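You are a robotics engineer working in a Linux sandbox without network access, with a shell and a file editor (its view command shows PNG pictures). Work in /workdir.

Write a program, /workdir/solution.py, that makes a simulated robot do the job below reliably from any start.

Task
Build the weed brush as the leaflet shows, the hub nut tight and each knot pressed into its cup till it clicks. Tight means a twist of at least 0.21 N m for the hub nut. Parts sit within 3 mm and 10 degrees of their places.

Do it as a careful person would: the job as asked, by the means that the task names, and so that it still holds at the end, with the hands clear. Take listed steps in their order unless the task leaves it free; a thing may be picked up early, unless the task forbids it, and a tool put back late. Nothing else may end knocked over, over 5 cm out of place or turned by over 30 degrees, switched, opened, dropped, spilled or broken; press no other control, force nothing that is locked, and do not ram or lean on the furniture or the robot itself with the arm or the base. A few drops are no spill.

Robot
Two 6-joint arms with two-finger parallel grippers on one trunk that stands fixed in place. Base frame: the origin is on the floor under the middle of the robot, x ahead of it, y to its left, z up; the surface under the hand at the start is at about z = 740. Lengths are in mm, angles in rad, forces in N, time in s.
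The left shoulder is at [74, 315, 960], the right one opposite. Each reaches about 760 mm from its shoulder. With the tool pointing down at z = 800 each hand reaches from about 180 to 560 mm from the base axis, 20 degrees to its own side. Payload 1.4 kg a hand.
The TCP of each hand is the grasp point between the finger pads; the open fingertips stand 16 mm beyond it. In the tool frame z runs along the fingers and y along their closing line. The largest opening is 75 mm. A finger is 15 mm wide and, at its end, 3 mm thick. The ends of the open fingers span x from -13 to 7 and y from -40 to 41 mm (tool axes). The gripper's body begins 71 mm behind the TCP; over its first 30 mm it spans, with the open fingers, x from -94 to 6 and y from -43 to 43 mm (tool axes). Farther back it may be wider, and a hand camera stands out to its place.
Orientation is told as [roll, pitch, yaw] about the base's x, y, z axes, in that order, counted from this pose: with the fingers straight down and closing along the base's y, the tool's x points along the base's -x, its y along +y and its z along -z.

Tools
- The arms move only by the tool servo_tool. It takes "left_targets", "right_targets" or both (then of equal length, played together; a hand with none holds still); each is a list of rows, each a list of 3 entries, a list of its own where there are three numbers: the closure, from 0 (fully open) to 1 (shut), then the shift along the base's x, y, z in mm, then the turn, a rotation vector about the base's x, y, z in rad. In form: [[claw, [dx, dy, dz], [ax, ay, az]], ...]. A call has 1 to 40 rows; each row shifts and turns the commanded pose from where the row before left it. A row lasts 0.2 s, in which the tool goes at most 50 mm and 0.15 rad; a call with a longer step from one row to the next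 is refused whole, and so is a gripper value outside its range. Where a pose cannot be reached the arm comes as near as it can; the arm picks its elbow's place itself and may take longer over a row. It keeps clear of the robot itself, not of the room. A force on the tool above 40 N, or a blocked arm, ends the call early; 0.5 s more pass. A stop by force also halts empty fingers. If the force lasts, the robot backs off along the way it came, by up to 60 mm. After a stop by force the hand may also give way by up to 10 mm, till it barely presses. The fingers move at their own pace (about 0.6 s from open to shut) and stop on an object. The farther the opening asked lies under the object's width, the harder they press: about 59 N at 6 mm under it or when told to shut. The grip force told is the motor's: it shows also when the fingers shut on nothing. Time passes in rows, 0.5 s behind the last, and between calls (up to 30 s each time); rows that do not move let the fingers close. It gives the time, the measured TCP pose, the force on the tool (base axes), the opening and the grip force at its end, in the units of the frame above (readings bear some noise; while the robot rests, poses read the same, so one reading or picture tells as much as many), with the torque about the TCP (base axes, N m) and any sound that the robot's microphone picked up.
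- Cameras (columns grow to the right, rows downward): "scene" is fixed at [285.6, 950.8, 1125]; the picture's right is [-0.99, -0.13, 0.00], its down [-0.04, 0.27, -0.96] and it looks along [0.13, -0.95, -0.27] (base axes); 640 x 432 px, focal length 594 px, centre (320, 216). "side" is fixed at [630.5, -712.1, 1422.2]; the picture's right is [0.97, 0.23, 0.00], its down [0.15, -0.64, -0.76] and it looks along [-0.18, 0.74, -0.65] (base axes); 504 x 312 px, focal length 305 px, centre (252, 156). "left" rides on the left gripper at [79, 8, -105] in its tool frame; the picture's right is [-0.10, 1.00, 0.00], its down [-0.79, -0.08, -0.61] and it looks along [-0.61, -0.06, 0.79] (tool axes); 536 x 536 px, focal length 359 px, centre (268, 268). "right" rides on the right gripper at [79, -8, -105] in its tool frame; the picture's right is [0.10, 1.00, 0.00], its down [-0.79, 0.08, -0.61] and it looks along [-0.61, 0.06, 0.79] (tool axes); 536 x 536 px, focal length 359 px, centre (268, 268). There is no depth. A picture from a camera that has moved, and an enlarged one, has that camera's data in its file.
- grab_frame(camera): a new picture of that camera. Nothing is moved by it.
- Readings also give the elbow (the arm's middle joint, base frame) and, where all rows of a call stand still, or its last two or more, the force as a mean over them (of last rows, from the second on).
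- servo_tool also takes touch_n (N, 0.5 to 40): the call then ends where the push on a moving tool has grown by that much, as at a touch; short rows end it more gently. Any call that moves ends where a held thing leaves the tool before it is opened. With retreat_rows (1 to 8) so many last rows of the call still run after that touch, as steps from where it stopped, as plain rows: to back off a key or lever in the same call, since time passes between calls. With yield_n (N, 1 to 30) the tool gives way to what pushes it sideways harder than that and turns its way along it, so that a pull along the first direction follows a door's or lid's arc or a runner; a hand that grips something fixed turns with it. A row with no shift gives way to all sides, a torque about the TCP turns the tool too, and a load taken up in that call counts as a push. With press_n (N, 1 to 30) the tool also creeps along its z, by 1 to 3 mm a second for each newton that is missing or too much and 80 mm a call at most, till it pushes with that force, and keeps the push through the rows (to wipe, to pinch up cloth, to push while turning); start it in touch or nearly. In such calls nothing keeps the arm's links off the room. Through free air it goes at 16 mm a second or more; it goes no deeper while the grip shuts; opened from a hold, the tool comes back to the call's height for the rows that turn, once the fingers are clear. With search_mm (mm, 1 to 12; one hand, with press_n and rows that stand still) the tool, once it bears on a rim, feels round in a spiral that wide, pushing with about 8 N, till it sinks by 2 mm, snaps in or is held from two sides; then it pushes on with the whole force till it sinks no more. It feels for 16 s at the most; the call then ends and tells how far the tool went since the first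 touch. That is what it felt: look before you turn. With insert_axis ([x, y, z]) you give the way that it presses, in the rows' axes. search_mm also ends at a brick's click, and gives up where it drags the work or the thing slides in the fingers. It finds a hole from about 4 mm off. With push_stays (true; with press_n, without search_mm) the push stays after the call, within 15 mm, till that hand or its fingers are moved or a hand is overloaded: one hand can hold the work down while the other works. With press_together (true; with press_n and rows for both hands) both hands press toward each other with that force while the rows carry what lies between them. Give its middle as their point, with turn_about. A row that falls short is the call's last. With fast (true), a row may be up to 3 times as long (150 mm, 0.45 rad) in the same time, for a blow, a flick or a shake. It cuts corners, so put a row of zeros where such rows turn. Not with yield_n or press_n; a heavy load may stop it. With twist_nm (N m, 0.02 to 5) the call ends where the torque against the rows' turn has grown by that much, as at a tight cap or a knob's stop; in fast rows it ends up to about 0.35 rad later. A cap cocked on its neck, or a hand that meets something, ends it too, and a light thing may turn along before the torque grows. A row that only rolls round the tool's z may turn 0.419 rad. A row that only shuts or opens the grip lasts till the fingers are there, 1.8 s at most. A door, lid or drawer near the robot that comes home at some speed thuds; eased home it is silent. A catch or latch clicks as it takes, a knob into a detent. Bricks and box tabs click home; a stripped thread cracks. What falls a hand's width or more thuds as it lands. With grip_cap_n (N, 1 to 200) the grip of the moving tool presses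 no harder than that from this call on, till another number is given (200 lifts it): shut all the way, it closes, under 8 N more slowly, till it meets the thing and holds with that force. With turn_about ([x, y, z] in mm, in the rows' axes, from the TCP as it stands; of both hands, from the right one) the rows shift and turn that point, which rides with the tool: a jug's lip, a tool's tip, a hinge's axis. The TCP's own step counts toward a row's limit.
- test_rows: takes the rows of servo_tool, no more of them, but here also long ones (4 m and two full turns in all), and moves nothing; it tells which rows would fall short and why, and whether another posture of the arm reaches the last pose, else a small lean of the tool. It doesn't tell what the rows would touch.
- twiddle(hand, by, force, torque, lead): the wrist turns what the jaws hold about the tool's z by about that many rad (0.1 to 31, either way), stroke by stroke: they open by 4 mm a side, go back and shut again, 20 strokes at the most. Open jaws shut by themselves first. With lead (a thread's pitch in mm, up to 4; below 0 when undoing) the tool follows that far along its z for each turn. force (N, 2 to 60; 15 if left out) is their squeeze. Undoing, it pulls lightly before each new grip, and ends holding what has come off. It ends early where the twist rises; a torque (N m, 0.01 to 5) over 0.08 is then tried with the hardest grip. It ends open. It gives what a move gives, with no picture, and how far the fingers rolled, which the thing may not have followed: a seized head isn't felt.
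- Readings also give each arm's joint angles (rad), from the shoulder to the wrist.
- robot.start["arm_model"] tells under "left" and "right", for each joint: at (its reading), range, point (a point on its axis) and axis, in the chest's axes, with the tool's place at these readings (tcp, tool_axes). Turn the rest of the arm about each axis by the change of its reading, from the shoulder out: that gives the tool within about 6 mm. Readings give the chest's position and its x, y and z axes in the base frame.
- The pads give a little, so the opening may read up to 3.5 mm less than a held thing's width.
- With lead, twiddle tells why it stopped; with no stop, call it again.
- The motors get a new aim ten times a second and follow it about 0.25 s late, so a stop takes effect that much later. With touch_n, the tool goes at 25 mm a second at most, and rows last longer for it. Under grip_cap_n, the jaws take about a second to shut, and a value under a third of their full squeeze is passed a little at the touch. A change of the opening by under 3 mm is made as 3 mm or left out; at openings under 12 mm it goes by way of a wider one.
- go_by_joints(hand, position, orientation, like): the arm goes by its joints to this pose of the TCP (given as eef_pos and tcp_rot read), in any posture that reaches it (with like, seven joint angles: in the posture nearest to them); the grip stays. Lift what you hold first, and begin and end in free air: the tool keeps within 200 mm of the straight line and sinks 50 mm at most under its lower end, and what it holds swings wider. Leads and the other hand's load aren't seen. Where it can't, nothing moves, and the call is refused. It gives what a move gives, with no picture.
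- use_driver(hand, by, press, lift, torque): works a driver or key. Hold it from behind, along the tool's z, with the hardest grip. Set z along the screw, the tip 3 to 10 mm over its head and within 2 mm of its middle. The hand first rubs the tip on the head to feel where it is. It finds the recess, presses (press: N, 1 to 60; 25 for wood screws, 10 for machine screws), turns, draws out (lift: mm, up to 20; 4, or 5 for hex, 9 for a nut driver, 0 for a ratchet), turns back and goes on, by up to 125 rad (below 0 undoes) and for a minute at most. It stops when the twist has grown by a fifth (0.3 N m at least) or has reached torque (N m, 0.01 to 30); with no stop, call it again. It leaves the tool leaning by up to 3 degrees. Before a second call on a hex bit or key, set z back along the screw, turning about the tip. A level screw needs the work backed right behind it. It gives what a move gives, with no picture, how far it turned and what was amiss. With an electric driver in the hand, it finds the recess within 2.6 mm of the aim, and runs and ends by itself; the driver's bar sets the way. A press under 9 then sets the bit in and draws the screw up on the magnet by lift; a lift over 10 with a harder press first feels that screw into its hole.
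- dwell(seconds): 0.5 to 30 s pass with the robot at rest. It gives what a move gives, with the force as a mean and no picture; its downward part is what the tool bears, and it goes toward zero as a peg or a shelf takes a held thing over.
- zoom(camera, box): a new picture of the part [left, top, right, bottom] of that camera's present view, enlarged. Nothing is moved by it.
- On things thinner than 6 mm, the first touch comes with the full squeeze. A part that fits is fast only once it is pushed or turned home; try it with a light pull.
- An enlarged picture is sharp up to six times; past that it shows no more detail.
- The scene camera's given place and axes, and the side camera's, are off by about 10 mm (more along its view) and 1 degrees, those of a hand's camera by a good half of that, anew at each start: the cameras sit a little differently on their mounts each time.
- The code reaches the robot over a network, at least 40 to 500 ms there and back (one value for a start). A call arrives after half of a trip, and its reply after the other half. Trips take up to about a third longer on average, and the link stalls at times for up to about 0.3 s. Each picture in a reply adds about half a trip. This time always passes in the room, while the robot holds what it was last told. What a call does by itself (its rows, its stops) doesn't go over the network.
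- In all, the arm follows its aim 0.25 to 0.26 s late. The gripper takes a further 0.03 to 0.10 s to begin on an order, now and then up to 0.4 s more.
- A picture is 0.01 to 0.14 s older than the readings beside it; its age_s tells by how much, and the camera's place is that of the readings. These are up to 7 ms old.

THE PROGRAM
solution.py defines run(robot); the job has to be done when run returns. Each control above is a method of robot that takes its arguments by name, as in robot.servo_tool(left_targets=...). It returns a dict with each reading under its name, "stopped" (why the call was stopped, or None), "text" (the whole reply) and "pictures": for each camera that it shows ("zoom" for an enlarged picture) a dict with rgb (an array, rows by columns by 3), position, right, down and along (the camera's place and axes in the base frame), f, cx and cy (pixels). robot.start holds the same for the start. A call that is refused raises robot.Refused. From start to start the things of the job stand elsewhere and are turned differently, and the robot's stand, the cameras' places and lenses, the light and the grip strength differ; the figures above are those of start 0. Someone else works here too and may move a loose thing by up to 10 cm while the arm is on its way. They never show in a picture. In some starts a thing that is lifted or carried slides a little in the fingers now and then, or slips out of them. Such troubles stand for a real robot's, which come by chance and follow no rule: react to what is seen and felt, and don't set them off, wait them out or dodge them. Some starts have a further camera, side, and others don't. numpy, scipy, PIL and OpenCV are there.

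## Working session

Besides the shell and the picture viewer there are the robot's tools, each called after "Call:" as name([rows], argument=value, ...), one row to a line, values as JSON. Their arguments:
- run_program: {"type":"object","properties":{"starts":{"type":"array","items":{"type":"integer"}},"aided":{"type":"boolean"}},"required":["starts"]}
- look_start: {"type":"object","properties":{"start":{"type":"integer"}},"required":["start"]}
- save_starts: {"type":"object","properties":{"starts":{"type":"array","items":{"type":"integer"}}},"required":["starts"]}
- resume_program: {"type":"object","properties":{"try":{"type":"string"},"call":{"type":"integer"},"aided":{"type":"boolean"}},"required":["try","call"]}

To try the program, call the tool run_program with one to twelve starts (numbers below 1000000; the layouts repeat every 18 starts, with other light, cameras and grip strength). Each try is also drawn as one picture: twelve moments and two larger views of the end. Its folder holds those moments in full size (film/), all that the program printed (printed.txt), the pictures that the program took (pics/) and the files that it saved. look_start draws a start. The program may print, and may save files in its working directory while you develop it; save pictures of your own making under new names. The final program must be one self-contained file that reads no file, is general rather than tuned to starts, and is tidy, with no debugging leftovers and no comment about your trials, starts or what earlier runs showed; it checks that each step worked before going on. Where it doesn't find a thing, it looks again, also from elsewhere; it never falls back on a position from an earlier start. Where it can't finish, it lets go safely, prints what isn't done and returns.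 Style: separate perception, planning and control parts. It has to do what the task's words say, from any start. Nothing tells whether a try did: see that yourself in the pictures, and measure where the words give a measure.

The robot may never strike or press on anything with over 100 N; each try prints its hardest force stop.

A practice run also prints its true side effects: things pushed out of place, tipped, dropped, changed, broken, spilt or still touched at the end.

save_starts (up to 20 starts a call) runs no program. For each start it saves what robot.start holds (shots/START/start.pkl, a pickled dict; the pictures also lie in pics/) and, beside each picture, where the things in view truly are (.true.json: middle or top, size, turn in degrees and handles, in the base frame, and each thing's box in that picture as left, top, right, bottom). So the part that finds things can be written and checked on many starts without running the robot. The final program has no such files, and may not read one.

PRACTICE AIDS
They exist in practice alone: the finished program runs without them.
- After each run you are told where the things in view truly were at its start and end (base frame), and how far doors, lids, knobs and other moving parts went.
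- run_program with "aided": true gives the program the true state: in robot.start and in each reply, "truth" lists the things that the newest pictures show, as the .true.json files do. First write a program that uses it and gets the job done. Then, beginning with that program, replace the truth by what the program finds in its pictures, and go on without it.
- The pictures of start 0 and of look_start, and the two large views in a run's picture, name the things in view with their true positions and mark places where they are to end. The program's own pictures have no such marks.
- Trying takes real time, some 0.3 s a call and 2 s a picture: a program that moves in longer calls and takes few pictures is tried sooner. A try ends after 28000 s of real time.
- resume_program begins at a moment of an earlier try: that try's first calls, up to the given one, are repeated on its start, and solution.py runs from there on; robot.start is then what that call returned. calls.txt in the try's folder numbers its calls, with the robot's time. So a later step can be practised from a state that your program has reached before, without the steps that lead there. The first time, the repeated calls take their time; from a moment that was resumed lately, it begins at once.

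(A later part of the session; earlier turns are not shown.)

```bash
cd /workdir && cat dev/devtools.py dev/data.py tmp/show.sh; cat src/40_plan.py src/50_moves.py
```

```text
import sys,pickle,time,os,glob,traceback
os.environ.setdefault('OMP_NUM_THREADS','1'); os.environ.setdefault('OPENBLAS_NUM_THREADS','1')
sys.path.insert(0,'/workdir'); sys.path.insert(0,'/workdir/dev')
import numpy as np, cv2
import lib
from lib import *
np.set_printoptions(precision=2,suppress=True,linewidth=220,legacy='1.25')
class Recorder:
    "wraps the robot; logs calls compactly to out.txt"
    def __init__(s,robot,n=0): s.r=robot; s.start=robot.start; s.Refused=robot.Refused; s.n=n; s.truth=None; s.t=0
    def __getattr__(s,name):
        def f(**k):
            s.n+=1; r=getattr(s.r,name)(**k)
            if r.get('truth'): s.truth=r['truth']['things'] if isinstance(r['truth'],dict) else r['truth']
            with open('calls.pkl','ab') as o: pickle.dump((s.n,name,k,{a:b for a,b in r.items() if a not in('pictures','text','arm_model')}),o)
            if name in('zoom','grab_frame'): print(f"    #{s.n} {name} {k['camera']}")
            elif 'time_s' in r:
                s.t=r['time_s']; hs=[h for h in HANDS if h+'_targets' in k or k.get('hand')==h]
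                extra=[l for l in r['text'].split('\n') if l and l!=r['stopped'] and not l.startswith(('left_','right_','chest','time_s','left joints','right joints'))]
                o={a:b for a,b in k.items() if not a.endswith('targets') and a!='insert_axis'}
                print(f"    #{s.n} t={r['time_s']}",name if name!='servo_tool' else '',*[f"{h[0]}[{len(k.get(h+'_targets',[]))}] p={r[h+'_eef_pos']} F={r[h+'_wrist_force']} Mz={r[h+'_moment'][2]} w={r[h+'_grip_width']}" for h in hs],o or '',r['stopped'] or '',extra or '',flush=True)
            return r
        return f
def begin(robot,n=0):
    sys.stdout=open('out.txt','w',buffering=1); return Recorder(robot,n)
def save_job(job):
    R=job.rig.robot; job.rig.robot=None
    pickle.dump(job,open(f'job_{R.n}.pkl','wb')); job.rig.robot=R; print(f'SAVED job_{R.n} t={R.t} cpu={time.process_time():.0f}')
def load_job(robot,path):
    job=pickle.load(open('/workdir/runs/'+path+'.pkl','rb')); R=begin(robot,int(path.split('_')[-1])); job.rig.robot=R
    if 'left_eef_pos' in robot.start: job.rig.reply=robot.start
    return job,R
def job_from_survey(robot,s):
    S=pickle.load(open(glob.glob(f'/workdir/runs/0[12][90]_start{s}/state.pkl')[0],'rb')); R=begin(robot,77); R.start=S['start']; job=Job(R); job.rig.reply=robot.start
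    job.models=S['models']
    for n,h in job.hands.items(): h.model=h.finder.model=job.models[n]
    job.bench=Bench(S['disc']); job.surveys=1; review(job.bench,S['views'],level_spots(job.bench,3.0)); return job,R
OFF=np.array([.8,0,.4])
def versus(R,p):
    "a part against the truth of the newest picture"
    L=[t for t in R.truth or [] if t['name'].endswith(p.shape)]
    txt=f"{p.name} {p.middle} ax={p.axis} tilt={np.degrees(np.arccos(np.clip(p.axis[2],-1,1))):.1f}"
    if p.corner is not None: txt+=f" corner={np.degrees(np.arctan2(p.corner[1],p.corner[0]))%60:.1f}"
    if L:
        t=min(L,key=lambda t:np.linalg.norm(t['centre']-p.middle)); e=p.middle-OFF-t['centre']
        if np.linalg.norm(e)<25: txt+=f" | ERR {e.round(1)} tilt={t.get('tilt')} yaw={t.get('yaw')} {t['name']}"
    return txt
def instrument(R):
    def wrap(cls,name,after=None,before=None):
        f=getattr(cls,name)
        def g(*a,**k):
            if before: before(*a,**k)
            r=f(*a,**k)
            if after: after(r,*a,**k)
            return r
        setattr(cls,name,g)
    wrap(Handler,'inspect',before=lambda j,h,p,g:print('PICK',h.name,p.name,p.middle,p.axis,'seat',g.seat.height,'angle',round(g.angle/DEG),'open',g.opening,'cost',round(g.cost,1)),
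         after=lambda r,j,h,p,g:print('  seen',versus(R,p),'q',round(p.clearness,2),'open',r.opening,'cost',round(r.cost,1)))
    wrap(Hand,'take',after=lambda r,h,p,s:print('  take',r,h.opening,'part in tool',p.moved(inverse(h.tool)).at(s.height),p.moved(inverse(h.tool)).axis))
    wrap(lib,'seen_in_hand',after=lambda r,g,*a:print('  inhand q',round(r[1],2),'dfoot',r[0].foot-g.foot,'dtop',r[0].at(g.length)-g.at(g.length),versus(R,r[0])))
    wrap(lib,'disc_motion',after=lambda r,v,b,*a:print('  disc',None if r is None else (carry(r,b.disc[:3,3])[:2].round(1),round(np.degrees(np.arctan2((r@b.disc)[1,0],(r@b.disc)[0,0])),2)),[(t['centre'],t.get('yaw')) for t in R.truth or [] if 'disc' in t['name']]))
    wrap(Handler,'height_over',after=lambda r,j,h,g:print('  height',round(r,1),'foot off',(h.part.foot-g.foot)[:2],'axis',h.part.axis))
    wrap(Handler,'enter',before=lambda j,h,g,*a,**k:print('ENTER',h.name,g.foot,'lean',round(np.degrees(np.arccos(-h.held.axis[2])))))
    wrap(Handler,'hand_over',before=lambda j,h,s,l:print('PASS from',h.name,'to seat',s.height))
    wrap(Hand,'line',after=lambda r,h,*g,**k:print('      off',(h.tool[:3,3]-g[-1][:3,3]).round(1),round(turn_between(h.tool,g[-1])/DEG,1),'elbow',round(h.angles[2]/DEG)))
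def scene_zoom(robot,p,half,pic,cam='scene'):
    C=told_camera(pic); x=(np.array(p)-C[:3,3])@C[:3,:3]; u=x[:2]/x[2]*pic['f']+[pic['cx'],pic['cy']]; s=half*pic['f']/x[2]
    H,W=pic['rgb'].shape[:2]; u=np.clip(u,[s*1.48,s],[W-s*1.48,H-s])
    return robot.zoom(camera=cam,box=[int(u[0]-s*1.48),int(u[1]-s),int(u[0]+s*1.48),int(u[1]+s)])
def load_pic(path):
    import json; from PIL import Image
    j=json.load(open(path[:-4]+'.json')); j['rgb']=np.array(Image.open(path).convert('RGB')); return j
def rectify(v,c,half,step): return sample(v.rgb,v.project(level_grid(c,half,step)))[::-1]
def calls_of(run):
    out=[]
    with open(f'/workdir/runs/{run}/calls.pkl','rb') as f:
        try:
            while True: out.append(pickle.load(f))
        except EOFError: return out

def go_on(job,R,first=0,last=99):
    "runs the job's steps, saving after each"
    steps=job.steps()
    for k in range(first,min(last,len(steps))):
        print('=====',k,steps[k][0]); ok=job.persist(steps[k][1]); job.step=k+1
        if not ok: print('GAVE UP'); break
        save_job(job)
    job.leave(); print('END t=',R.t,'free',[job.bench.free_cups(c) for c in COLOURS])
def start_number(): return int(os.getcwd().split('start')[-1].split('/')[0])

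class Enough(Exception): pass
def limit_troubles(n):
    "ends the try after n troubles"
    count=[0]; f=Trouble.__init__
    def init(self,*a):
        f(self,*a); count[0]+=1; print('!!!',*a,[x.name for x in traceback.extract_stack()[-9:-1] if x.name!='g'])
        if count[0]>n: raise Enough()
    Trouble.__init__=init
def whole(robot,last=99,troubles=8,resume=None):
    try:
        if resume: job,R=load_job(robot,resume)
        else: R=begin(robot); job=Job(R)
        instrument(R); limit_troubles(troubles)
        if not resume: job.prepare(); job.step=0; print('FOUND',[(c,len(job.loose('knot',c))) for c in COLOURS],len(job.bench.parts)); save_job(job)
        go_on(job,R,job.step,last)
    except Exception: traceback.print_exc(file=sys.stdout)
import sys; sys.path.insert(0,'/workdir/dev')
from devtools import *
import mont
def state_path(s): return glob.glob(f'/workdir/runs/0[12][90]_start{s}/state.pkl')[0]
def load(s):
    S=pickle.load(open(state_path(s),'rb'))
    T=[]
    for L in S['truths']+[S['start'].get('truth')]:
        L=L['things'] if isinstance(L,dict) else L
        for t in L or []:
            if not any(t['name']==u['name'] and np.linalg.norm(np.array(t['centre'])-u['centre'])<4 for u in T): T.append(t)
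    S['things']=T; return S
def draw(im,v,p,col=(0,255,0)):
    H,R=OUTLINES[p.shape].T; e=unit(v.eye-p.middle); u=unit(np.cross(e,p.axis)); w=np.cross(p.axis,u); a=np.linspace(0,2*np.pi,24)
    def pl(P): cv2.polylines(im,[np.clip(v.project(P)*16,-1e6,1e6).astype(np.int32)],False,col,1,cv2.LINE_AA,4)
    for h,r in zip(H,R): pl(p.at(h)+r*(np.outer(np.cos(a),u)+np.outer(np.sin(a),w)))
    for sg in (1,-1): pl(p.at(H)+sg*np.outer(R,u))
def crop(v,c,half,size=160,parts=(),col=(0,255,0)):
    import copy; u=v.project(c); h=half*v.scale_at(c); k=size/2/h
    w=copy.copy(v); w.focal=v.focal*k; w.centre=(v.centre-u)*k+size/2
    im=cv2.warpAffine(v.rgb,np.array([[k,0,size/2-u[0]*k],[0,k,size/2-u[1]*k]]),(size,size))
    for p in parts: draw(im,w,p,col)
    return im
def cues_of(S):
    B=S['disc']
    out=[]
    for v in S['views']:
        r=v.rays(v.size/2); c=v.eye+r*(BOARD_Z+10-v.eye[2])/r[2]; out.append(Cues(v,c))
    return out
#!/bin/bash
# show.sh run from to
sed -n "$2,$3p" /workdir/runs/$1/out.txt | sed -e 's/the commanded pose is now the measured one//; s/stopped in row/STOP/; s/(the readings are from after the stop)//; s/  */ /g' | cut -c1-${4:-190}

# ======================================================================================
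# Planning: where to look from, how to grip, and what is in the way
# ======================================================================================

def rest_pose(model):
    """Where a hand waits, clear of the work and of the other hand."""
    heading = SIDE[model.hand] * 25 * DEG
    place = model.linkage.base + [240 * np.cos(heading), 240 * np.sin(heading), 20]
    return pose(leaning(heading), place)


def aimed_pose(model, target, distance, lean=0.0, roll=0.0, tip=0.0, sight=(-0.28, 0.0, 0.96)):
    """A tool pose that has a target at a distance from the camera, along a line of sight (tool axes)."""
    place = target
    for _ in range(6):
        rotation = leaning(model.heading_to(place), lean, roll, tip)
        tool = pose(rotation, target - rotation @ (distance * unit(sight) + model.mount[:3, 3]))
        place = tool[:3, 3] - rotation @ model.linkage.hand
    return tool


def calibration_poses(model, middle):
    """Varied views of the disc, the far ones first."""
    side = SIDE[model.hand]
    wishes = [(400, 12, 0, 0), (340, 15, 50, -12), (310, 20, 95, -20), (320, 25, 40, 15),
              (300, 32, 0, 0), (300, 25, -45, -12), (320, 20, -95, 15), (250, 15, -15, 0)]
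    poses = []
    for distance, lean, roll, tip in wishes:
        for extra in range(0, 30, 3):
            tool = aimed_pose(model, middle, distance, (lean + extra) * DEG, side * roll * DEG, side * tip * DEG)
            tool[2, 3] = max(tool[2, 3], BOARD_Z + 130)
            if model.slack(tool) > 8 * DEG:
                poses.append(tool)
                break
    return poses


def viewing_pose(model, target, distance, roll=0.0):
    """The steepest view of a target that the arm reaches, or None."""
    for lean in range(-15, 55, 3):
        tool = aimed_pose(model, target, distance, lean * DEG, roll)
        if model.slack(tool) > 6 * DEG:
            return tool
    return None


def survey_spots(hand, board, offset=(0, 0)):
    """Overlapping spots on a hand's half of the board, in the order of one sweep."""
    rows = [(-175, (350, 215, 70)), (-50, (100, 240, 380)), (75, (350, 215, 75))]
    return [carry(board, [x + offset[0], SIDE[hand] * (y + offset[1]), -CUP_TOP]) for x, columns in rows for y in columns]


def side_glance(bench, model, tool, point, balls):
    """A tool pose that sees a point from another side than a given one does, or None."""
    for step in (22, -22, 14, -14):
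        for axis in (0, 1):
            aside = nudged(backed(tool, 25), np.r_[step * DEG * tool[:3, axis], 0, 0, 0], point)
            if model.slack(aside) > 4 * DEG and min(room(bench, limb_balls(model, aside, balls))) > 15:
                return aside
    return None


# ---- from hand to hand ---------------------------------------------------------------

@dataclass
class Handover:
    giver: np.ndarray    # tool pose
    grip: Grip           # the taker's


def sphere_points(count):
    """Directions spread evenly over a sphere."""
    z = np.linspace(-1, 1, count + 2)[1:-1]
    return ring(np.arange(count) * 137.508)[0] * np.sqrt(1 - z ** 2)[:, None] + z[:, None] * UP


def meeting_cost(taker, giver_balls, held, tool, opening):
    """How near two hands come, and how much the giver hides the knot; all is given in the giver's tool frame."""
    balls = hand_balls(taker, opening)
    gap = min(gap_between(placed(shifted(backed(tool, taking), giving * UP), balls), giver_balls)
              for taking, giving in ((0, 0), (25, 0), (APPROACH, 0), (0, 20), (0, 50)))
    eye = carry(backed(tool, APPROACH), taker.told_mount[:3, 3])
    sight = eye + np.linspace(0, 0.85, 12)[:, None] * (held.middle - eye)
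    hiding = shortfall(gap_between(np.c_[sight, np.zeros(12)], giver_balls), 12)
    return 0.02 * shortfall(gap, 20) ** 2 + 0.02 * hiding ** 2 + shortfall(tool[2, 2], 0) if gap > 8 else np.inf


def plan_handover(bench, giver, taker, held, width, seat, angles, angle_costs):
    """Where one hand presents a knot and how the other takes it by a seat, or None."""
    count, opening = 24, seat.width + 20
    spins = np.arange(count) * 2 * np.pi / count
    giver_balls = hand_balls(giver, width + 12)
    takings = [(grip_poses(held, seat, spin, angles[index]), angles[index], angle_costs[index])
               for index in np.flatnonzero(np.isfinite(angle_costs)) for spin in spins]
    costs = np.array([cost + meeting_cost(taker, giver_balls, held, tool, opening) for tool, _, cost in takings])
    best_spins = np.argsort(costs.reshape(-1, count), axis=1)[:, [0, 2, 5, 9]]
    chosen = [index for index in (best_spins + np.arange(0, len(costs), count)[:, None]).ravel() if np.isfinite(costs[index])]
    if not chosen:
        return None
    turns = np.concatenate([aligning(held, Part("knot", -axis * held.length / 2, axis), spins) for axis in sphere_points(110)])
    places = np.array(list(itertools.product((330, 390, 450, 510), (-70, 0, 70), [BOARD_Z + 135])))
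    aside = 4.0 * (bench.level(places) < BOARD_Z) + 0.5 * (np.linalg.norm(places[:, :2] - bench.disc[:2, 3], axis=1) < 130)
    presented = np.concatenate([shifted(turns, place) for place in places])
    own = posture_cost(giver, presented) + np.repeat(aside, len(turns)) + 2 * shortfall(-presented[:, 2, 2], 0.3)
    few = np.argsort(own)[:min(np.isfinite(own).sum(), 2000)]
    taken = presented[few][:, None] @ np.array([takings[index][0] for index in chosen])
    total = own[few, None] + costs[chosen] + posture_cost(taker, taken) + 2 * shortfall(-taken[..., 2, 2], 0.3)
    for row, column in zip(*np.unravel_index(np.argsort(total, None)[:min(np.isfinite(total).sum(), 300)], total.shape)):
        giving, taking = presented[few[row]], taken[row, column]
        ways = [np.array([tool, backed(tool, APPROACH)]) for tool in (giving, taking)]
        limbs = [limb_balls(model, way, hand_balls(model, opening)) for model, way in zip((giver, taker), ways)]
        if (min(np.min(room(bench, limb)) for limb in limbs) > 12
                and all(model.slack(way).min() > 6 * DEG for model, way in zip((giver, taker), ways))
                and min(gap_between(arm_balls(giver, giving), limbs[1][0]),
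                        gap_between(arm_balls(taker, taking), limbs[0][0])) > 10):
            return Handover(giving, Grip(taker.hand, seat, takings[chosen[column]][1], taking, opening, total[row, column]))
    return None


# ---- through the air -----------------------------------------------------------------

def curve(corners, count):
    """A Bezier curve of joint angles."""
    share = np.linspace(0, 1, count)[:, None]
    points = [np.tile(corner, (count, 1)) for corner in corners]
    while len(points) > 1:
        points = [(1 - share) * a + share * b for a, b in zip(points, points[1:])]
    return points[0]


def ways_out(model, angles):
    """Joint readings toward which a route may first leave a pose, from the least to the most roundabout."""
    tool = model.true_tool(angles)
    shoulder, elbow = -np.eye(6)[1] * DEG, np.eye(6)[2] * DEG
    ways = [model.angles_for(aside) if model.slack(aside) > 0 else angles + lift * shoulder
            for aside, lift in ((shifted(tool, 55 * UP), 8), (shifted(tool, 110 * UP), 16), (shifted(backed(tool, 70), 50 * UP), 20))]
    return ways + [angles + 26 * shoulder, angles + 35 * shoulder + 22 * elbow]


def plan_route(bench, model, start, goal, balls, obstacle):
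    """Joint readings on a clear way from those at the start to a tool pose, or None. obstacle is the other arm."""
    end, home = model.angles_for(goal), model.angles_for(rest_pose(model))
    outs, ins = ways_out(model, start), ways_out(model, end)
    detours = [[]] + [[outs[first]] * count + middle + [ins[last]] * count for first, last, count, middle in (
        (0, 0, 1, []), (1, 1, 1, []), (1, 1, 2, []), (2, 2, 2, []), (1, 2, 2, []), (2, 1, 2, []), (3, 3, 2, []),
        (1, 1, 3, []), (4, 4, 2, []), (1, 1, 3, [home] * 2), (2, 2, 2, [home] * 3), (4, 4, 2, [home] * 3))]
    best, best_margin = None, -np.inf
    for detour in detours:
        path = curve([start] + detour + [end], 48)
        limbs = limb_balls(model, model.true_tool(path), balls)
        gaps = np.min([*room(bench, limbs), [gap_between(limb[::2], obstacle) - 10 for limb in limbs]], axis=0)
        gone = np.r_[0, np.cumsum(np.linalg.norm(np.diff(limbs[..., :3], axis=0), axis=2).min(1))]
        wanted = np.minimum(np.minimum(gaps[0] + 0.15 * gone, gaps[-1] + 0.15 * (gone[-1] - gone)) - 2, 16)
        margin = (gaps - wanted).min()
        if margin > best_margin and (gaps > np.minimum(wanted, 6) - 2).all() and model.linkage.slack(path[8:-8]).min() > 0:
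            best, best_margin = path, margin
        if best_margin > 0:
            break
    return best


# ---- the hub and the nut ---------------------------------------------------------------

def seated_hub(bench):
    return Part("hub", bench.disc[:3, 3] - HUB_DEPTH * UP, UP, corner=bench.disc[:3, 0])


def nut_at(bench, height):
    """The nut on the spindle, at a height over its seat."""
    return Part("nut", seated_hub(bench).at(15 + height), UP)


def plan_carry(bench, models, part, goal, seat):
    """The best grip by which one hand can take a part and set it down at its goal, or None."""
    grips = []
    for model in models.values():
        if part.corner is None:
            leans = lean_costs(bench, model, goal, seat)

            def placing(tools, angles):
                return leans[np.searchsorted(LEANS, angles)]
        else:
            def placing(tools, angles):
                goals = np.array([aligning(part.moved(inverse(tool)), goal, fitting_spins(part)) for tool in tools])
                return placing_costs(bench, model, goals, seat.width, 40).min(1) + ((angles - 15 * DEG) / (25 * DEG)) ** 2
        grips += ways_to_pick(bench, model, part, seat, LEANS, placing)[:1]
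    return min(grips, key=lambda grip: grip.cost, default=None)


def longest_stroke(bench, model, tools):
    """The longest run of usable poses among some that go once round the nut, clockwise."""
    angles = model.rough_angles(tools)
    usable = np.isfinite(placing_costs(bench, model, tools, NUT_HEAD.width + 6, 5)) & (model.slack(tools) > 6 * DEG)
    usable &= (angles[:, 2] > 45 * DEG) & (abs(angles[:, 4]) < 50 * DEG)
    order = np.roll(np.arange(len(tools)), -usable.argmin())
    runs = [list(run) for good, run in itertools.groupby(order, usable.__getitem__) if good]
    return tools[max(runs, key=len, default=[])]


STROKE_STEP = 3 * DEG
CLOCKWISE = -STROKE_STEP * np.arange(120)


def plan_strokes(bench, models):
    """The hand that turns the nut farthest in one stroke, and its poses along that stroke at the nut's seat."""
    strokes = [(name, longest_stroke(bench, model, grip_poses(nut_at(bench, 0), NUT_HEAD, CLOCKWISE, lean)), lean)
               for name, model in models.items() for lean in LEANS[:9]]
    return max(strokes, key=lambda stroke: len(stroke[1]) - 0.4 * stroke[2] / DEG)[:2]


def places_to_lay(bench, part):
    """Resting poses that are free for a part that has to be put down, the roomiest first."""
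    spots = level_spots(bench, 30.0)
    spots = spots[(spots[:, 2] >= BOARD_Z) & (np.linalg.norm(spots - bench.disc[:3, 3], axis=1) > DISC_RADIUS + 35)]
    spots = spots[np.ptp(bench.level(spots[:, None] + 36 * ring(np.arange(0, 360, 45))[0]), axis=1) < 1]
    if part.shape == "knot":
        holes = bench.marks[len(CUPS):] - RACK_THICKNESS * UP
        feet = np.r_[holes, np.repeat(spots, 8, axis=0)]
        axes = np.r_[np.tile(UP, (len(holes), 1)), np.tile(ring(np.arange(0, 360, 45))[0], (len(spots), 1))]
        feet = feet - 30 * axes * [1, 1, 0]
    else:
        feet, axes = spots, np.tile(UP, (len(spots), 1))
    places = [replace(part, foot=foot, axis=axis, corner=None) for foot, axis in zip(*settled(bench, part.shape, feet, axes))]
    spare = np.array([bench.others(place.at(np.linspace(0, part.length, 4)), reach=45).min() for place in places])
    return [places[index] for index in np.argsort(-spare, kind="stable") if spare[index] > 30]
```

```bash
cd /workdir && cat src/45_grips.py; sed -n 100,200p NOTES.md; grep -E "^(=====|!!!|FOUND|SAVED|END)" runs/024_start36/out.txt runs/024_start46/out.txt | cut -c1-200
```

```text
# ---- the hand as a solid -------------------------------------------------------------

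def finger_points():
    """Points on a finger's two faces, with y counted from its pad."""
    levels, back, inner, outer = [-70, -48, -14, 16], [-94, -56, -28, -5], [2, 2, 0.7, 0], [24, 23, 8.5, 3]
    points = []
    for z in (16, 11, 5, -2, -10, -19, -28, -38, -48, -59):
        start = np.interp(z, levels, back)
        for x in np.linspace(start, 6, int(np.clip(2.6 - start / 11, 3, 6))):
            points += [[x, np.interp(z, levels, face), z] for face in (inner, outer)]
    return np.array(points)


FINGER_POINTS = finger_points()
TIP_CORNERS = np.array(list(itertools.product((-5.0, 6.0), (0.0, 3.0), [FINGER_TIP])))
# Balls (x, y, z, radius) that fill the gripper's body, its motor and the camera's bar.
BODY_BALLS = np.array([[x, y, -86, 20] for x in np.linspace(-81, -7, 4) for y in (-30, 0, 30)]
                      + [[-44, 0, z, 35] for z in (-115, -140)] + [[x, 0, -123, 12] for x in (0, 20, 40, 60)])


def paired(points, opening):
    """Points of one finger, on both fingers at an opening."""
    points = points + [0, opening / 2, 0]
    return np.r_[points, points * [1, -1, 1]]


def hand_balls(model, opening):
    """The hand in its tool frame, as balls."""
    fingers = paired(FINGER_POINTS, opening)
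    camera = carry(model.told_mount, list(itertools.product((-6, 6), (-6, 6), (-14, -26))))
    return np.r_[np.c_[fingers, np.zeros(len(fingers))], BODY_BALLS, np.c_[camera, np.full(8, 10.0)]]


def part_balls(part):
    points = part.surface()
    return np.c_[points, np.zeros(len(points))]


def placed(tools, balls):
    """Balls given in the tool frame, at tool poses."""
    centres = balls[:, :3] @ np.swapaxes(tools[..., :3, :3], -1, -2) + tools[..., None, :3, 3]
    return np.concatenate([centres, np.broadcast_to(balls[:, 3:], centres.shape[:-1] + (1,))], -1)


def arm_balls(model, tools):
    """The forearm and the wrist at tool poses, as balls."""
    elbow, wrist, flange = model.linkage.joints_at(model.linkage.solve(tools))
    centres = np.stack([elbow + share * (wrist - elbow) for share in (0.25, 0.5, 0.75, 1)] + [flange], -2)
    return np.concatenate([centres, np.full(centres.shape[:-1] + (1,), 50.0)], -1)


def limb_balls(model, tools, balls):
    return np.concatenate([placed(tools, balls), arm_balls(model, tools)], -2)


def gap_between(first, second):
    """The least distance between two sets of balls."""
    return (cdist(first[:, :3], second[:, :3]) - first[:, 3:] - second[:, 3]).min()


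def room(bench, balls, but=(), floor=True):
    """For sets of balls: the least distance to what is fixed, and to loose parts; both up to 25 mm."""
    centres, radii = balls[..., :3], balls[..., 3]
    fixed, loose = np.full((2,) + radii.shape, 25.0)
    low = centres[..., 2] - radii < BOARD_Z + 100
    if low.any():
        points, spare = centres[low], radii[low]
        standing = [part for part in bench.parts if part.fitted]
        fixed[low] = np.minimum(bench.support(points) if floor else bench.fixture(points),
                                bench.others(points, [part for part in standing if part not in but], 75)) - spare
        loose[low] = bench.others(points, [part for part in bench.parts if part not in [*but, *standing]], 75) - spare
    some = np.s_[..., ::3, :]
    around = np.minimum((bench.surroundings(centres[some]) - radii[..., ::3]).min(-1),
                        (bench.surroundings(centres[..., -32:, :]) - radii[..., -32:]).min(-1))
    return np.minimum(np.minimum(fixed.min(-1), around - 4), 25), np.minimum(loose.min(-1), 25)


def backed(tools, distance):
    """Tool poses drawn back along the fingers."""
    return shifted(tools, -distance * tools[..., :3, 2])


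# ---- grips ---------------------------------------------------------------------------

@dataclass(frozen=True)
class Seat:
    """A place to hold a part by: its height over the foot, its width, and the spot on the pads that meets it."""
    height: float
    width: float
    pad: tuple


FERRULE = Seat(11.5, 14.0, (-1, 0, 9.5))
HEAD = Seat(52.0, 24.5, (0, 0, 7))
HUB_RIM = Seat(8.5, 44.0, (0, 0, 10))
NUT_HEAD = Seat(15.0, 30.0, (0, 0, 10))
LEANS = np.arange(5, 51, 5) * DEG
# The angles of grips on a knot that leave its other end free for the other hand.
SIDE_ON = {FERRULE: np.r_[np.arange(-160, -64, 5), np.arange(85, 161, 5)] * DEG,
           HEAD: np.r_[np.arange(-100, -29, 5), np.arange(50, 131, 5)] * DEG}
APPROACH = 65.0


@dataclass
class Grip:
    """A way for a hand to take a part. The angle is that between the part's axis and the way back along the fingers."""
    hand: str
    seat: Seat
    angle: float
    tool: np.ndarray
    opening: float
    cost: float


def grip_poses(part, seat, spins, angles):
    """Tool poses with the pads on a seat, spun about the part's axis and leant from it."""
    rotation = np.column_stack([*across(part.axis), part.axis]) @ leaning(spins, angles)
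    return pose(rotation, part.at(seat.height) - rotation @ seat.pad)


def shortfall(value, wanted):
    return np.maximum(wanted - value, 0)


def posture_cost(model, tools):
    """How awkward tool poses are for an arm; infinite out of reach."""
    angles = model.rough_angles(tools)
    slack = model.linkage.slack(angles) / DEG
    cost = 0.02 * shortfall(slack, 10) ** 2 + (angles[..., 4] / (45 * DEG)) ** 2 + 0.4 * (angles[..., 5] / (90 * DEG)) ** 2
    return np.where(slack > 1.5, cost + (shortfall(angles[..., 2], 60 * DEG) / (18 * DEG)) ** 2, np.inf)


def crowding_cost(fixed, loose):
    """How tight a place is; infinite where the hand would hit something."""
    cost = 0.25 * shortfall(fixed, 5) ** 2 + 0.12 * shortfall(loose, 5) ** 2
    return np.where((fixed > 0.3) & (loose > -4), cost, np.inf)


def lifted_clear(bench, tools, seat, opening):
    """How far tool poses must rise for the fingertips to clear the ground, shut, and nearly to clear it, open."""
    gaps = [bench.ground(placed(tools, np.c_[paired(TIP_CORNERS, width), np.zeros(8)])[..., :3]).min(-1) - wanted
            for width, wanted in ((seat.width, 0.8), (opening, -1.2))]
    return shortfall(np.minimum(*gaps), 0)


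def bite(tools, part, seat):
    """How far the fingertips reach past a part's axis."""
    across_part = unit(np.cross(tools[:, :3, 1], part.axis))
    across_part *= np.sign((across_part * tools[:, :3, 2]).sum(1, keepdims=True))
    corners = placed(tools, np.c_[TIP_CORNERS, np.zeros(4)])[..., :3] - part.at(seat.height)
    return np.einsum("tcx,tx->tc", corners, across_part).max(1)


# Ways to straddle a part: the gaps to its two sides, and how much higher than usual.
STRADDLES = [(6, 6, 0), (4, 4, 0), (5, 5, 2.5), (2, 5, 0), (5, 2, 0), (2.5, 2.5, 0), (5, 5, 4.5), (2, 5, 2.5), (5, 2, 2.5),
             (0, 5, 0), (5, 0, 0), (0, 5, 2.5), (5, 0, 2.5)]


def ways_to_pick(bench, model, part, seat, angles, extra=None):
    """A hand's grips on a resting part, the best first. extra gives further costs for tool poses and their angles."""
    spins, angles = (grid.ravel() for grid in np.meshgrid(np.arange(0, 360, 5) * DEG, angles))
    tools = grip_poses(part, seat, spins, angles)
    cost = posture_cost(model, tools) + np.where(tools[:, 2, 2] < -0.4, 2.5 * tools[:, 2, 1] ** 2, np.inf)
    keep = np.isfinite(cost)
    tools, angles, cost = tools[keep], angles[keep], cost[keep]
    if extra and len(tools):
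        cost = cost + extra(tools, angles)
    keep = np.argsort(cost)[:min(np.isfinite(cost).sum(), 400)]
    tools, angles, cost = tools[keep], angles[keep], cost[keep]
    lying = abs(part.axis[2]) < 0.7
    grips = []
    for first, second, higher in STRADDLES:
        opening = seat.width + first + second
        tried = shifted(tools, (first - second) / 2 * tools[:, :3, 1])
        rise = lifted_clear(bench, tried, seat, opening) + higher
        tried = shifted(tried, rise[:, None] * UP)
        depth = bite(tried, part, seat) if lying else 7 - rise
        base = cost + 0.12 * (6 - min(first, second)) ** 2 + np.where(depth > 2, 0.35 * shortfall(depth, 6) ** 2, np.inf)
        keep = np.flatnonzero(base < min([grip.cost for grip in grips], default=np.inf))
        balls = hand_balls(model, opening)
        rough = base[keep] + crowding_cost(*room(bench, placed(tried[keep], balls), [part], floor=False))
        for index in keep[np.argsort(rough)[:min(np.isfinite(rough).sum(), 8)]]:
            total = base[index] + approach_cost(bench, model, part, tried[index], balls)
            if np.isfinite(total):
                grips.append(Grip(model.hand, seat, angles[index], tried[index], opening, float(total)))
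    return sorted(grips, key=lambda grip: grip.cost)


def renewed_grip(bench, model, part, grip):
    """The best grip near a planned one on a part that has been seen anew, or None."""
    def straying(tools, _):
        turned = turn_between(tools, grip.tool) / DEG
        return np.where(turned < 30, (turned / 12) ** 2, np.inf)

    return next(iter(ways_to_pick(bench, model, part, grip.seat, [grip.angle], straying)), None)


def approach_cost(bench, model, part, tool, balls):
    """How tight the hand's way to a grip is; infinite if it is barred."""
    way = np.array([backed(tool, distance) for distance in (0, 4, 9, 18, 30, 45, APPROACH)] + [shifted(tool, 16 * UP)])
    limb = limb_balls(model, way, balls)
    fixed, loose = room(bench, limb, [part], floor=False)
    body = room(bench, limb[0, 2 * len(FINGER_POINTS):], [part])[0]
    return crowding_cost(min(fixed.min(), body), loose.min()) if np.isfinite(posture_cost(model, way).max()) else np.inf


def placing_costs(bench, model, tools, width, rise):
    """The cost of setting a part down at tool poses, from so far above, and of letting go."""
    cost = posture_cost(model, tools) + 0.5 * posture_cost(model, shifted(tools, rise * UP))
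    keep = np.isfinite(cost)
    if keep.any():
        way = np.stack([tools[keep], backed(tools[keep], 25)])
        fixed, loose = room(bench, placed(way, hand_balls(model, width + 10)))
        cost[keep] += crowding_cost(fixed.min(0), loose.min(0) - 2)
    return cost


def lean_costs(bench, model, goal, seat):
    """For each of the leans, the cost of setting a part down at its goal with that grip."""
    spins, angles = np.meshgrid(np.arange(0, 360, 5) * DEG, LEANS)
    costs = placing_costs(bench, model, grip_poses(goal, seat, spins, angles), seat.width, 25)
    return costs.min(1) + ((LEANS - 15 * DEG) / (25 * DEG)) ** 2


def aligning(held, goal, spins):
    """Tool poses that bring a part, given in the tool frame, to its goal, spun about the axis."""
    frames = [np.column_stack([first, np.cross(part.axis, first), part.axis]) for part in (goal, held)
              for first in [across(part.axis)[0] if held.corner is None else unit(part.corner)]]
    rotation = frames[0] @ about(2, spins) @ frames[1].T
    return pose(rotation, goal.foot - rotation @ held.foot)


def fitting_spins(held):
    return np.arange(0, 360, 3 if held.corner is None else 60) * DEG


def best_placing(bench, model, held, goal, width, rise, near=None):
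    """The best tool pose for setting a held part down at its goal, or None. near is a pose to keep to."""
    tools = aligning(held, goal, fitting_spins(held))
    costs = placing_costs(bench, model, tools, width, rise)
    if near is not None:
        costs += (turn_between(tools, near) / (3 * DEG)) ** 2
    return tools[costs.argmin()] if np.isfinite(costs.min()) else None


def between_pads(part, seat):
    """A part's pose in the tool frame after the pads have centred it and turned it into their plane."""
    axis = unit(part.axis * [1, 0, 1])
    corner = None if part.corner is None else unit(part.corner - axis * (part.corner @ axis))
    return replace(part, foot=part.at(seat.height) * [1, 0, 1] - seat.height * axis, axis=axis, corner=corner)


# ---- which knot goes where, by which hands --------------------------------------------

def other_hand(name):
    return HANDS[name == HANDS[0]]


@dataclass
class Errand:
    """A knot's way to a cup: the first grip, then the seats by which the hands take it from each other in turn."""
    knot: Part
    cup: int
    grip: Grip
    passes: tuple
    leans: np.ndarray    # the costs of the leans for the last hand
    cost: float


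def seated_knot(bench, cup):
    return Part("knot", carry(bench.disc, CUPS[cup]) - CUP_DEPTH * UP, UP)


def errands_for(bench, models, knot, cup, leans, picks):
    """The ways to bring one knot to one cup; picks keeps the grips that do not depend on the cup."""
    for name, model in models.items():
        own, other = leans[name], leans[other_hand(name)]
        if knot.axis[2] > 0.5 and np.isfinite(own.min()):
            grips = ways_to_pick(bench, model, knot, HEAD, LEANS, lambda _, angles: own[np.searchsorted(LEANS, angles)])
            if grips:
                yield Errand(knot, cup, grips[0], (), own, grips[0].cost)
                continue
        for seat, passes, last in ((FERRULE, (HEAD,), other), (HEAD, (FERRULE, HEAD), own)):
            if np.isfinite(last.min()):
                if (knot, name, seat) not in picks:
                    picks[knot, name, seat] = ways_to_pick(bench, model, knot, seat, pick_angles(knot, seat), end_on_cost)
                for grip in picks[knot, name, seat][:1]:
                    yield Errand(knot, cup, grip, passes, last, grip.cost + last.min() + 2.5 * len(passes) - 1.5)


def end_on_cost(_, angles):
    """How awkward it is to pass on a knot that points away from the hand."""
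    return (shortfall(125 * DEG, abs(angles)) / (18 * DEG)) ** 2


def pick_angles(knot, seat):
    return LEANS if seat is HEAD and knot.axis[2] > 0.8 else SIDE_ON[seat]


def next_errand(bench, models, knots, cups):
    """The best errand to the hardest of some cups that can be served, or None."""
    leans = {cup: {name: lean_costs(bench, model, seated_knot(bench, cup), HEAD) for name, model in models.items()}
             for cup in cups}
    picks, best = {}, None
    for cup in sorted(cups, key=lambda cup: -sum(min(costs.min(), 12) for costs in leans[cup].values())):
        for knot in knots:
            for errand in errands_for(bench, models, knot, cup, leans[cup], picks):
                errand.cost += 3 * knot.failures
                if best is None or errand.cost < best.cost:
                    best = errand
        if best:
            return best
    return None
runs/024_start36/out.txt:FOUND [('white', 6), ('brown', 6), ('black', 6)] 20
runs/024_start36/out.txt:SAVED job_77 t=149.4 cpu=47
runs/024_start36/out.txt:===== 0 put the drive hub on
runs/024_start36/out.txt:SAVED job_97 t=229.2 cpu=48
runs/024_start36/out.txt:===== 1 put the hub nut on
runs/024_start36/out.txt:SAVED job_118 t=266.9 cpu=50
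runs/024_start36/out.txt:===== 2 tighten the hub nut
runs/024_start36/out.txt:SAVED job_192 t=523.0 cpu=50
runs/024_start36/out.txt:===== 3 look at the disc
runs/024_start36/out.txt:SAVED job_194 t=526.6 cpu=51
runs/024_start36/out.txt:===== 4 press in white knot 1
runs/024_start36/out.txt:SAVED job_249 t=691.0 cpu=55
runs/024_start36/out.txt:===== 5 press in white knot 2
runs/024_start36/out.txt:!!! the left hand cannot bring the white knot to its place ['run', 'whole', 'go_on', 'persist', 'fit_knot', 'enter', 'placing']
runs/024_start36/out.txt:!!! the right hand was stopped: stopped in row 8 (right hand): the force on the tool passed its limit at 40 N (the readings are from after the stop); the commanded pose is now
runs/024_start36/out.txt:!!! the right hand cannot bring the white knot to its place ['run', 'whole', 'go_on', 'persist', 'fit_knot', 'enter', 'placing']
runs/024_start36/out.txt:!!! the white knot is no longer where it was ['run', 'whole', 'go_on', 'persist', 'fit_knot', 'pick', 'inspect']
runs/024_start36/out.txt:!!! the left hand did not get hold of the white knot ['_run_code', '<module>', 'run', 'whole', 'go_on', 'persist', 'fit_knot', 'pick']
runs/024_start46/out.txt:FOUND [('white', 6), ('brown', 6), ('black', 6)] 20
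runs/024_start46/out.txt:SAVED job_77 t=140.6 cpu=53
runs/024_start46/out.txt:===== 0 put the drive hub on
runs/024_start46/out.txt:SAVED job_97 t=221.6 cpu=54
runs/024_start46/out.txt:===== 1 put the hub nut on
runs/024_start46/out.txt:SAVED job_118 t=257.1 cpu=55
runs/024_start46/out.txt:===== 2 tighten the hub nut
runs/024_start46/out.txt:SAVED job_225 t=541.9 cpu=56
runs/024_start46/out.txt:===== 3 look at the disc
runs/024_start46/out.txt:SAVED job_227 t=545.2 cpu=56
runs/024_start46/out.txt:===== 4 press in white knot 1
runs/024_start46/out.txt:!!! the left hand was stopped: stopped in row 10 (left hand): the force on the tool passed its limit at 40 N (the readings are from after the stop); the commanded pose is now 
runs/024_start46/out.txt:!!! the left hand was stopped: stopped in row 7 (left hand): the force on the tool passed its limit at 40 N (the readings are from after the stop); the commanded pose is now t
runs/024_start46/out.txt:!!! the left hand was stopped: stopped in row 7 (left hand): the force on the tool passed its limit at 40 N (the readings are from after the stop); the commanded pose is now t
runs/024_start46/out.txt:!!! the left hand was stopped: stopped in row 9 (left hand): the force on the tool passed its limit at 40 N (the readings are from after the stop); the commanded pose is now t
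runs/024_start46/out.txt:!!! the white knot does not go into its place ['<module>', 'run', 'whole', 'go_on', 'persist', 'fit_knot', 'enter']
```

```bash
cd /workdir && grep -n "=====" runs/024_start46/out.txt runs/024_start36/out.txt; a=$(grep -n "===== 4" runs/024_start46/out.txt | cut -d: -f1); tmp/show.sh 024_start46 $a $((a+60)) 230
```

```text
runs/024_start46/out.txt:80:===== 0 put the drive hub on
runs/024_start46/out.txt:118:===== 1 put the hub nut on
runs/024_start46/out.txt:158:===== 2 tighten the hub nut
runs/024_start46/out.txt:294:===== 3 look at the disc
runs/024_start46/out.txt:299:===== 4 press in white knot 1
runs/024_start46/out.txt:748:    print('=====',k,steps[k][0]); ok=job.persist(steps[k][1]); job.step=k+1
runs/024_start36/out.txt:80:===== 0 put the drive hub on
runs/024_start36/out.txt:118:===== 1 put the hub nut on
runs/024_start36/out.txt:158:===== 2 tighten the hub nut
runs/024_start36/out.txt:255:===== 3 look at the disc
runs/024_start36/out.txt:260:===== 4 press in white knot 1
runs/024_start36/out.txt:369:===== 5 press in white knot 2
runs/024_start36/out.txt:711:    print('=====',k,steps[k][0]); ok=job.persist(steps[k][1]); job.step=k+1
===== 4 press in white knot 1
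PICK left white knot [458.52 337.08 779.5 ] [0. 0. 1.] seat 52.0 angle 40 open 36.5 cost 1.0
 #228 t=551.0 l[17] p=[415.3, 334.3, 854.8] F=[0.9, -0.2, -0.7] Mz=-0.02 w=45.6 
 #229 zoom left
 seen white knot [460.78 338.27 779.5 ] ax=[0. 0. 1.] tilt=0.0 | ERR [-0. 1.3 0.1] tilt=0 yaw=-90.0 white knot q 0.42 open 36.5 cost 0.0
 #230 t=553.4 l[5] p=[438.5, 334.4, 821.2] F=[-1.6, -0.3, 0.0] Mz=-0.06 w=36.7 
 off [-0.9 -1.3 -0.6] 0.4 elbow 133
 #231 t=554.7 l[3] p=[445.0, 335.9, 814.5] F=[-0.8, -0.6, 0.7] Mz=0.01 w=36.7 
 off [-0.8 -0.3 0.3] 0.2 elbow 132
 #232 t=556.1 l[4] p=[457.9, 337.1, 800.5] F=[-0.2, 0.5, 0.3] Mz=-0.01 w=36.7 
 off [ 0.7 -0. 0.2] 0.2 elbow 130
 #233 t=557.4 l[2] p=[458.7, 337.6, 801.4] F=[-0.6, 0.1, -0.8] Mz=0.0 w=23.0 
 take True 23.0 part in tool [ 1.83 -0.38 6.85] [-0.65 0. -0.76]
 #234 t=558.7 l[3] p=[455.9, 337.6, 817.7] F=[-0.7, 0.4, -1.9] Mz=0.0 w=23.0 
 off [-2.9 -0. -0.7] 0.2 elbow 129
ENTER left [608.44 49.93 759.5 ] lean 40
 #235 t=562.2 l[14] p=[607.5, 51.2, 843.7] F=[-0.8, 0.7, -0.7] Mz=0.01 w=23.0 
 #236 zoom left
 inhand q 0.5 dfoot [-0.74 -2.29 0.13] dtop [ 0.66 -1. 0.09] white knot [609.04 47.89 819.23] ax=[0.03 0.02 1. ] tilt=1.9 | ERR [ 2.2 -0.1 -0.2] tilt=2 yaw=-119.0 white knot
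 disc (array([553.7, 31.4]), -12.88) []
 #237 t=564.2 l[4] p=[604.7, 51.9, 833.3] F=[1.0, -0.9, 0.5] Mz=0.0 w=23.0 
 off [-0.1 1.3 -2. ] 0.5 elbow 63
 #238 t=565.3 l[2] p=[605.4, 49.9, 832.7] F=[0.5, -0.9, 0.1] Mz=0.0 w=23.0 
 off [ 0.6 -0.7 3.4] 0.4 elbow 63
 #239 t=567.5 l[8] p=[606.3, 49.3, 814.7] F=[-2.2, 0.6, 1.5] Mz=0.02 w=23.0 {'press_n': 3} 
 height 0.5 foot off [ 2.07 -1.35] axis [-0.01 0. 1. ]
 height 0.5 foot off [ 2.07 -1.35] axis [-0.01 0. 1. ]
 #240 t=570.2 l[10] p=[618.6, 43.5, 812.2] F=[-7.1, 4.6, 11.4] Mz=-0.06 w=22.8 {'press_n': 18} 
 #241 t=572.9 l[10] p=[624.8, 43.8, 807.0] F=[-18.1, 7.8, 20.3] Mz=0.0 w=21.8 {'press_n': 24} 
 #242 t=575.4 l[10] p=[627.9, 45.3, 808.6] F=[-0.8, -1.0, 3.0] Mz=0.02 w=21.6 {'press_n': 30} STOP 10 (left hand): the force on the tool passed its limit at 40 N ; ['stops so far: 1, the hardest at 40 N']
!!! the left hand was stopped: STOP 10 (left hand): the force on the tool passed its limit at 40 N ; ['go_on', 'persist', 'fit_knot', 'enter', 'clicks', 'press', 'play']
Trouble: the left hand was stopped: STOP 10 (left hand): the force on the tool passed its limit at 40 N ; .
 #243 t=576.7 l[3] p=[629.7, 42.5, 831.0] F=[4.1, -0.5, -1.5] Mz=0.03 w=21.6 ['stops so far: 1, the hardest at 40 N']
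 off [ 1.6 -2.9 -2.6] 0.8 elbow 62
 #244 t=580.1 l[13] p=[456.3, 337.9, 837.3] F=[-0.4, -0.1, 0.3] Mz=0.01 w=21.6 ['stops so far: 1, the hardest at 40 N']
 #245 t=581.5 l[4] p=[457.0, 338.3, 817.3] F=[0.1, 0.5, 0.8] Mz=0.01 w=21.6 ['stops so far: 1, the hardest at 40 N']
 off [0.2 0.6 0.1] 0.3 elbow 130
 #246 t=584.2 l[10] p=[457.6, 338.4, 805.7] F=[-1.3, -0.2, 2.2] Mz=-0.01 w=21.6 {'press_n': 2} ['stops so far: 1, the hardest at 40 N']
 #247 t=586.5 l[8] p=[457.9, 338.4, 805.6] F=[-1.5, 0.1, 3.6] Mz=-0.02 w=21.6 {'press_n': 1} ['stops so far: 1, the hardest at 40 N']
 #248 t=587.7 l[2] p=[456.6, 338.5, 801.9] F=[0.2, -0.6, 0.3] Mz=0.0 w=34.6 ['stops so far: 1, the hardest at 40 N']
 #249 t=589.2 l[4] p=[440.5, 337.4, 823.7] F=[0.4, 0.1, -1.3] Mz=-0.02 w=34.6 ['stops so far: 1, the hardest at 40 N']
 off [2. 0.6 0.7] 0.6 elbow 134
PICK left white knot [459.3 225.27 779.5 ] [0. 0. 1.] seat 52.0 angle 40 open 36.5 cost 1.0
 #250 t=593.1 l[10] p=[413.5, 235.2, 850.1] F=[0.3, 0.4, 0.5] Mz=-0.01 w=46.6 ['stops so far: 1, the hardest at 40 N']
 #251 zoom left
 seen white knot [461.27 224.08 779.5 ] ax=[0. 0. 1.] tilt=0.0 | ERR [ 0.5 -0.9 0.1] tilt=0 yaw=-90.0 white knot q 0.56 open 36.5 cost 0.0
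 #252 t=595.3 l[4] p=[439.4, 228.0, 821.7] F=[-0.6, 0.4, -0.4] Mz=0.01 w=36.5 ['stops so far: 1, the hardest at 40 N']
 off [-0.4 -0.9 -0.5] 0.3 elbow 132
 #253 t=596.6 l[3] p=[446.3, 227.8, 815.2] F=[-1.7, -0.4, -0.4] Mz=-0.01 w=36.5 ['stops so far: 1, the hardest at 40 N']
 off [0.2 0.1 0.8] 0.4 elbow 131
 #254 t=598.0 l[4] p=[456.9, 225.1, 800.8] F=[-0.4, 0.0, 0.8] Mz=0.01 w=36.5 ['stops so far: 1, the hardest at 40 N']
 off [-0.5 -0.4 0.1] 0.3 elbow 129
 #255 t=599.3 l[2] p=[457.8, 225.4, 800.0] F=[-0.8, 0.7, 0.4] Mz=0.01 w=22.8 ['stops so far: 1, the hardest at 40 N']
 take True 22.8 part in tool [-0.11 0.05 6.2 ] [-0.64 -0. -0.76]
 #256 t=600.6 l[3] p=[458.1, 225.9, 817.7] F=[0.5, 0.1, -0.2] Mz=-0.04 w=24.0 ['stops so far: 1, the hardest at 40 N']
 off [0.2 0.4 0.7] 0.2 elbow 128
ENTER left [607.18 47.89 759.5 ] lean 40
 #257 t=604.1 l[14] p=[603.3, 51.4, 841.1] F=[-1.5, 1.0, -0.3] Mz=0.0 w=22.8 ['stops so far: 1, the hardest at 40 N']
 #258 zoom left
 inhand q 0.62 dfoot [0.93 1.03 0.21] dtop [ 3.04 -0.14 0.14] white knot [607.79 49.72 818.42] ax=[ 0.04 -0.02 1. ] tilt=2.8 | ERR [ 3. -0.3 0. ] tilt=1 yaw=-103.0 white knot
 disc (array([557. , 29.8]), -12.75) []
```

```bash
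cd /workdir && a=$(grep -n "===== 4" runs/024_start36/out.txt | cut -d: -f1); tmp/show.sh 024_start36 $a $((a+50)) 230; tail -30 runs/024_start36/calls.txt | cut -c1-200; cat runs/024_start36/printed.txt | tail -30 | cut -c1-300
```

```text
===== 4 press in white knot 1
PICK left white knot [410.16 336.89 779.5 ] [0. 0. 1.] seat 52.0 angle 25 open 36.5 cost 0.2
 #195 t=532.8 l[16] p=[375.8, 336.7, 863.7] F=[0.6, 0.1, 0.3] Mz=0.0 w=46.0 
 #196 zoom left
 seen white knot [414.88 338.37 779.5 ] ax=[0. 0. 1.] tilt=0.0 | ERR [4.1 1.4 0.1] tilt=0 yaw=-90.0 white knot q 0.71 open 36.5 cost 0.0
 #197 t=535.3 l[4] p=[398.3, 337.0, 832.5] F=[-1.1, 0.4, 0.0] Mz=-0.01 w=37.0 
 off [ 0.1 -1.2 -0.8] 0.2 elbow 129
 #198 t=536.6 l[3] p=[402.7, 339.2, 825.7] F=[-1.2, -0.2, 0.5] Mz=-0.01 w=37.0 
 off [0.3 0.7 1.6] 0.2 elbow 128
 #199 t=538.2 l[4] p=[412.1, 338.9, 809.0] F=[0.4, 0.2, 1.7] Mz=0.0 w=37.0 
 off [ 2.4 -0. 1.3] 0.4 elbow 128
 #200 t=539.2 l[1] p=[408.5, 338.9, 807.2] F=[0.6, -0.2, 0.0] Mz=0.0 w=37.0 
 off [-1.2 -0.1 -0.5] 0.3 elbow 129
 #201 t=540.5 l[2] p=[407.6, 339.4, 806.2] F=[0.6, -0.4, 2.0] Mz=0.0 w=22.4 
 take True 22.4 part in tool [-2.48 -0.54 6.54] [-0.42 -0. -0.91]
 #202 t=541.9 l[3] p=[408.3, 339.4, 824.2] F=[-0.6, 0.2, -0.2] Mz=-0.02 w=22.4 
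 off [ 0.4 -0.1 0.9] 0.2 elbow 127
ENTER left [554.49 59.18 759.5 ] lean 25
 #203 t=545.7 l[15] p=[545.9, 54.9, 846.3] F=[-1.0, 0.4, 1.0] Mz=-0.01 w=22.4 
 #204 zoom left
 inhand q 1.48 dfoot [-1.75 -0.39 0.3 ] dtop [ 1.82 -0.77 0.19] white knot [552.8 58. 816.32] ax=[ 0.06 -0. 1. ] tilt=3.5 | ERR [ 5. -1. -1.1] tilt=1 yaw=-121.0 white knot
 disc (array([504.7, 30.6]), -1.4) []
 #205 t=548.1 l[5] p=[545.6, 54.6, 841.4] F=[0.2, -0.3, 0.0] Mz=0.0 w=22.4 
 off [0.3 0.3 0.4] 0.5 elbow 68
 #206 t=549.4 l[3] p=[545.9, 54.9, 837.0] F=[0.1, 0.4, -1.1] Mz=0.0 w=22.4 
 off [0.7 0.7 1.9] 0.3 elbow 69
 #207 t=551.9 l[8] p=[547.0, 53.3, 827.9] F=[-0.4, 0.6, 2.2] Mz=0.03 w=22.4 {'press_n': 3} 
 height 7.9 foot off [ 2.64 -1.01] axis [-0.01 0. 1. ]
 height 7.9 foot off [ 2.64 -1.01] axis [-0.01 0. 1. ]
 #208 t=554.7 l[10] p=[552.3, 49.5, 817.9] F=[-3.7, 1.8, 10.5] Mz=0.05 w=22.2 {'press_n': 18} 
 #209 t=557.4 l[10] p=[560.5, 46.1, 815.5] F=[-11.4, 5.1, 20.8] Mz=0.07 w=22.2 {'press_n': 24} 
 #210 t=560.2 l[10] p=[564.6, 46.0, 812.4] F=[-15.4, 6.0, 25.7] Mz=0.12 w=21.8 {'press_n': 30} 
 #211 t=562.6 l[8] p=[563.6, 47.3, 816.2] F=[-5.5, 2.2, 10.9] Mz=0.04 w=21.8 {'press_n': 1} 
 #212 t=564.9 l[8] p=[562.9, 47.5, 817.2] F=[-2.1, 0.7, 4.5] Mz=0.06 w=21.8 {'press_n': 1} 
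 #213 t=567.4 l[8] p=[562.7, 47.5, 817.6] F=[-1.0, 1.0, 4.8] Mz=0.04 w=21.8 {'press_n': 1} 
 height -2.3 foot off [23.05 -7.5 ] axis [-0.09 0.02 1. ]
 height -2.3 foot off [23.05 -7.5 ] axis [-0.09 0.02 1. ]
 #214 t=569.6 l[7] p=[554.4, 52.8, 826.2] F=[1.6, -1.4, -2.0] Mz=0.04 w=21.8 
 off [ -8.5 5.1 -22.3] 2.9 elbow 71
 #215 zoom left
 inhand q 1.3 dfoot [-7.55 -0.23 0.27] dtop [1.27 0.72 0.03] white knot [561.33 56.44 796.27] ax=[0.1 0.02 0.99] tilt=5.8 | ERR [ 7.5 -1.6 -2.1] tilt=2 yaw=-128.0 white knot
 disc (array([505.7, 30.6]), -1.41) []
 #216 t=572.2 l[6] p=[536.0, 55.2, 839.4] F=[1.6, -1.6, 0.6] Mz=0.0 w=21.8 
 off [-9.4 1.7 -1.4] 2.5 elbow 81
 #217 t=573.8 l[4] p=[544.0, 54.7, 834.7] F=[-0.6, -0.6, -1.0] Mz=0.0 w=21.8 
 off [-1.2 1.3 -0.3] 0.3 elbow 83
 #218 t=576.1 l[8] p=[545.0, 53.5, 829.6] F=[-0.1, 0.3, 3.0] Mz=0.01 w=21.8 {'press_n': 3} 
 height 9.6 foot off [-0.06 -0.12] axis [-0. 0. 1.]
 #219 t=593.5 l[5] p=[545.2, 56.2, 827.0] F=[-1.4, 0.1, 10.5] Mz=0.01 w=21.8 {'search_mm': 5, 'press_n': 8} ['the left tool went since the first touch: [1.8, 1.3, -0.4]']
 height 9.1 foot off [11.31 -4.66] axis [-0.2 0.13 0.97]
 #220 t=595.8 l[8] p=[544.9, 56.7, 827.6] F=[2.2, -2.6, 6.4] Mz=0.0 w=21.8 {'press_n': 1} 
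421 1080.8 s servo_tool
422 1083.1 s servo_tool
423 1085.7 s servo_tool
424 1085.9 s zoom
425 1088.0 s servo_tool
426 1092.6 s servo_tool
427 1094.4 s servo_tool
428 1097.1 s servo_tool
429 1099.5 s servo_tool
430 1100.8 s servo_tool
431 1102.5 s servo_tool
432 1108.2 s servo_tool
433 1108.5 s zoom
434 1111.2 s servo_tool
435 1111.6 s zoom
436 1117.7 s servo_tool
437 1121.0 s servo_tool
438 1121.4 s zoom
439 1124.6 s servo_tool
440 1124.9 s zoom
441 1127.5 s servo_tool
442 1127.8 s zoom
443 1132.9 s servo_tool
444 1133.1 s zoom
445 1135.2 s servo_tool
446 1136.5 s servo_tool
447 1138.2 s servo_tool
448 1139.3 s servo_tool
449 1140.5 s servo_tool
450 1142.0 s servo_tool
```

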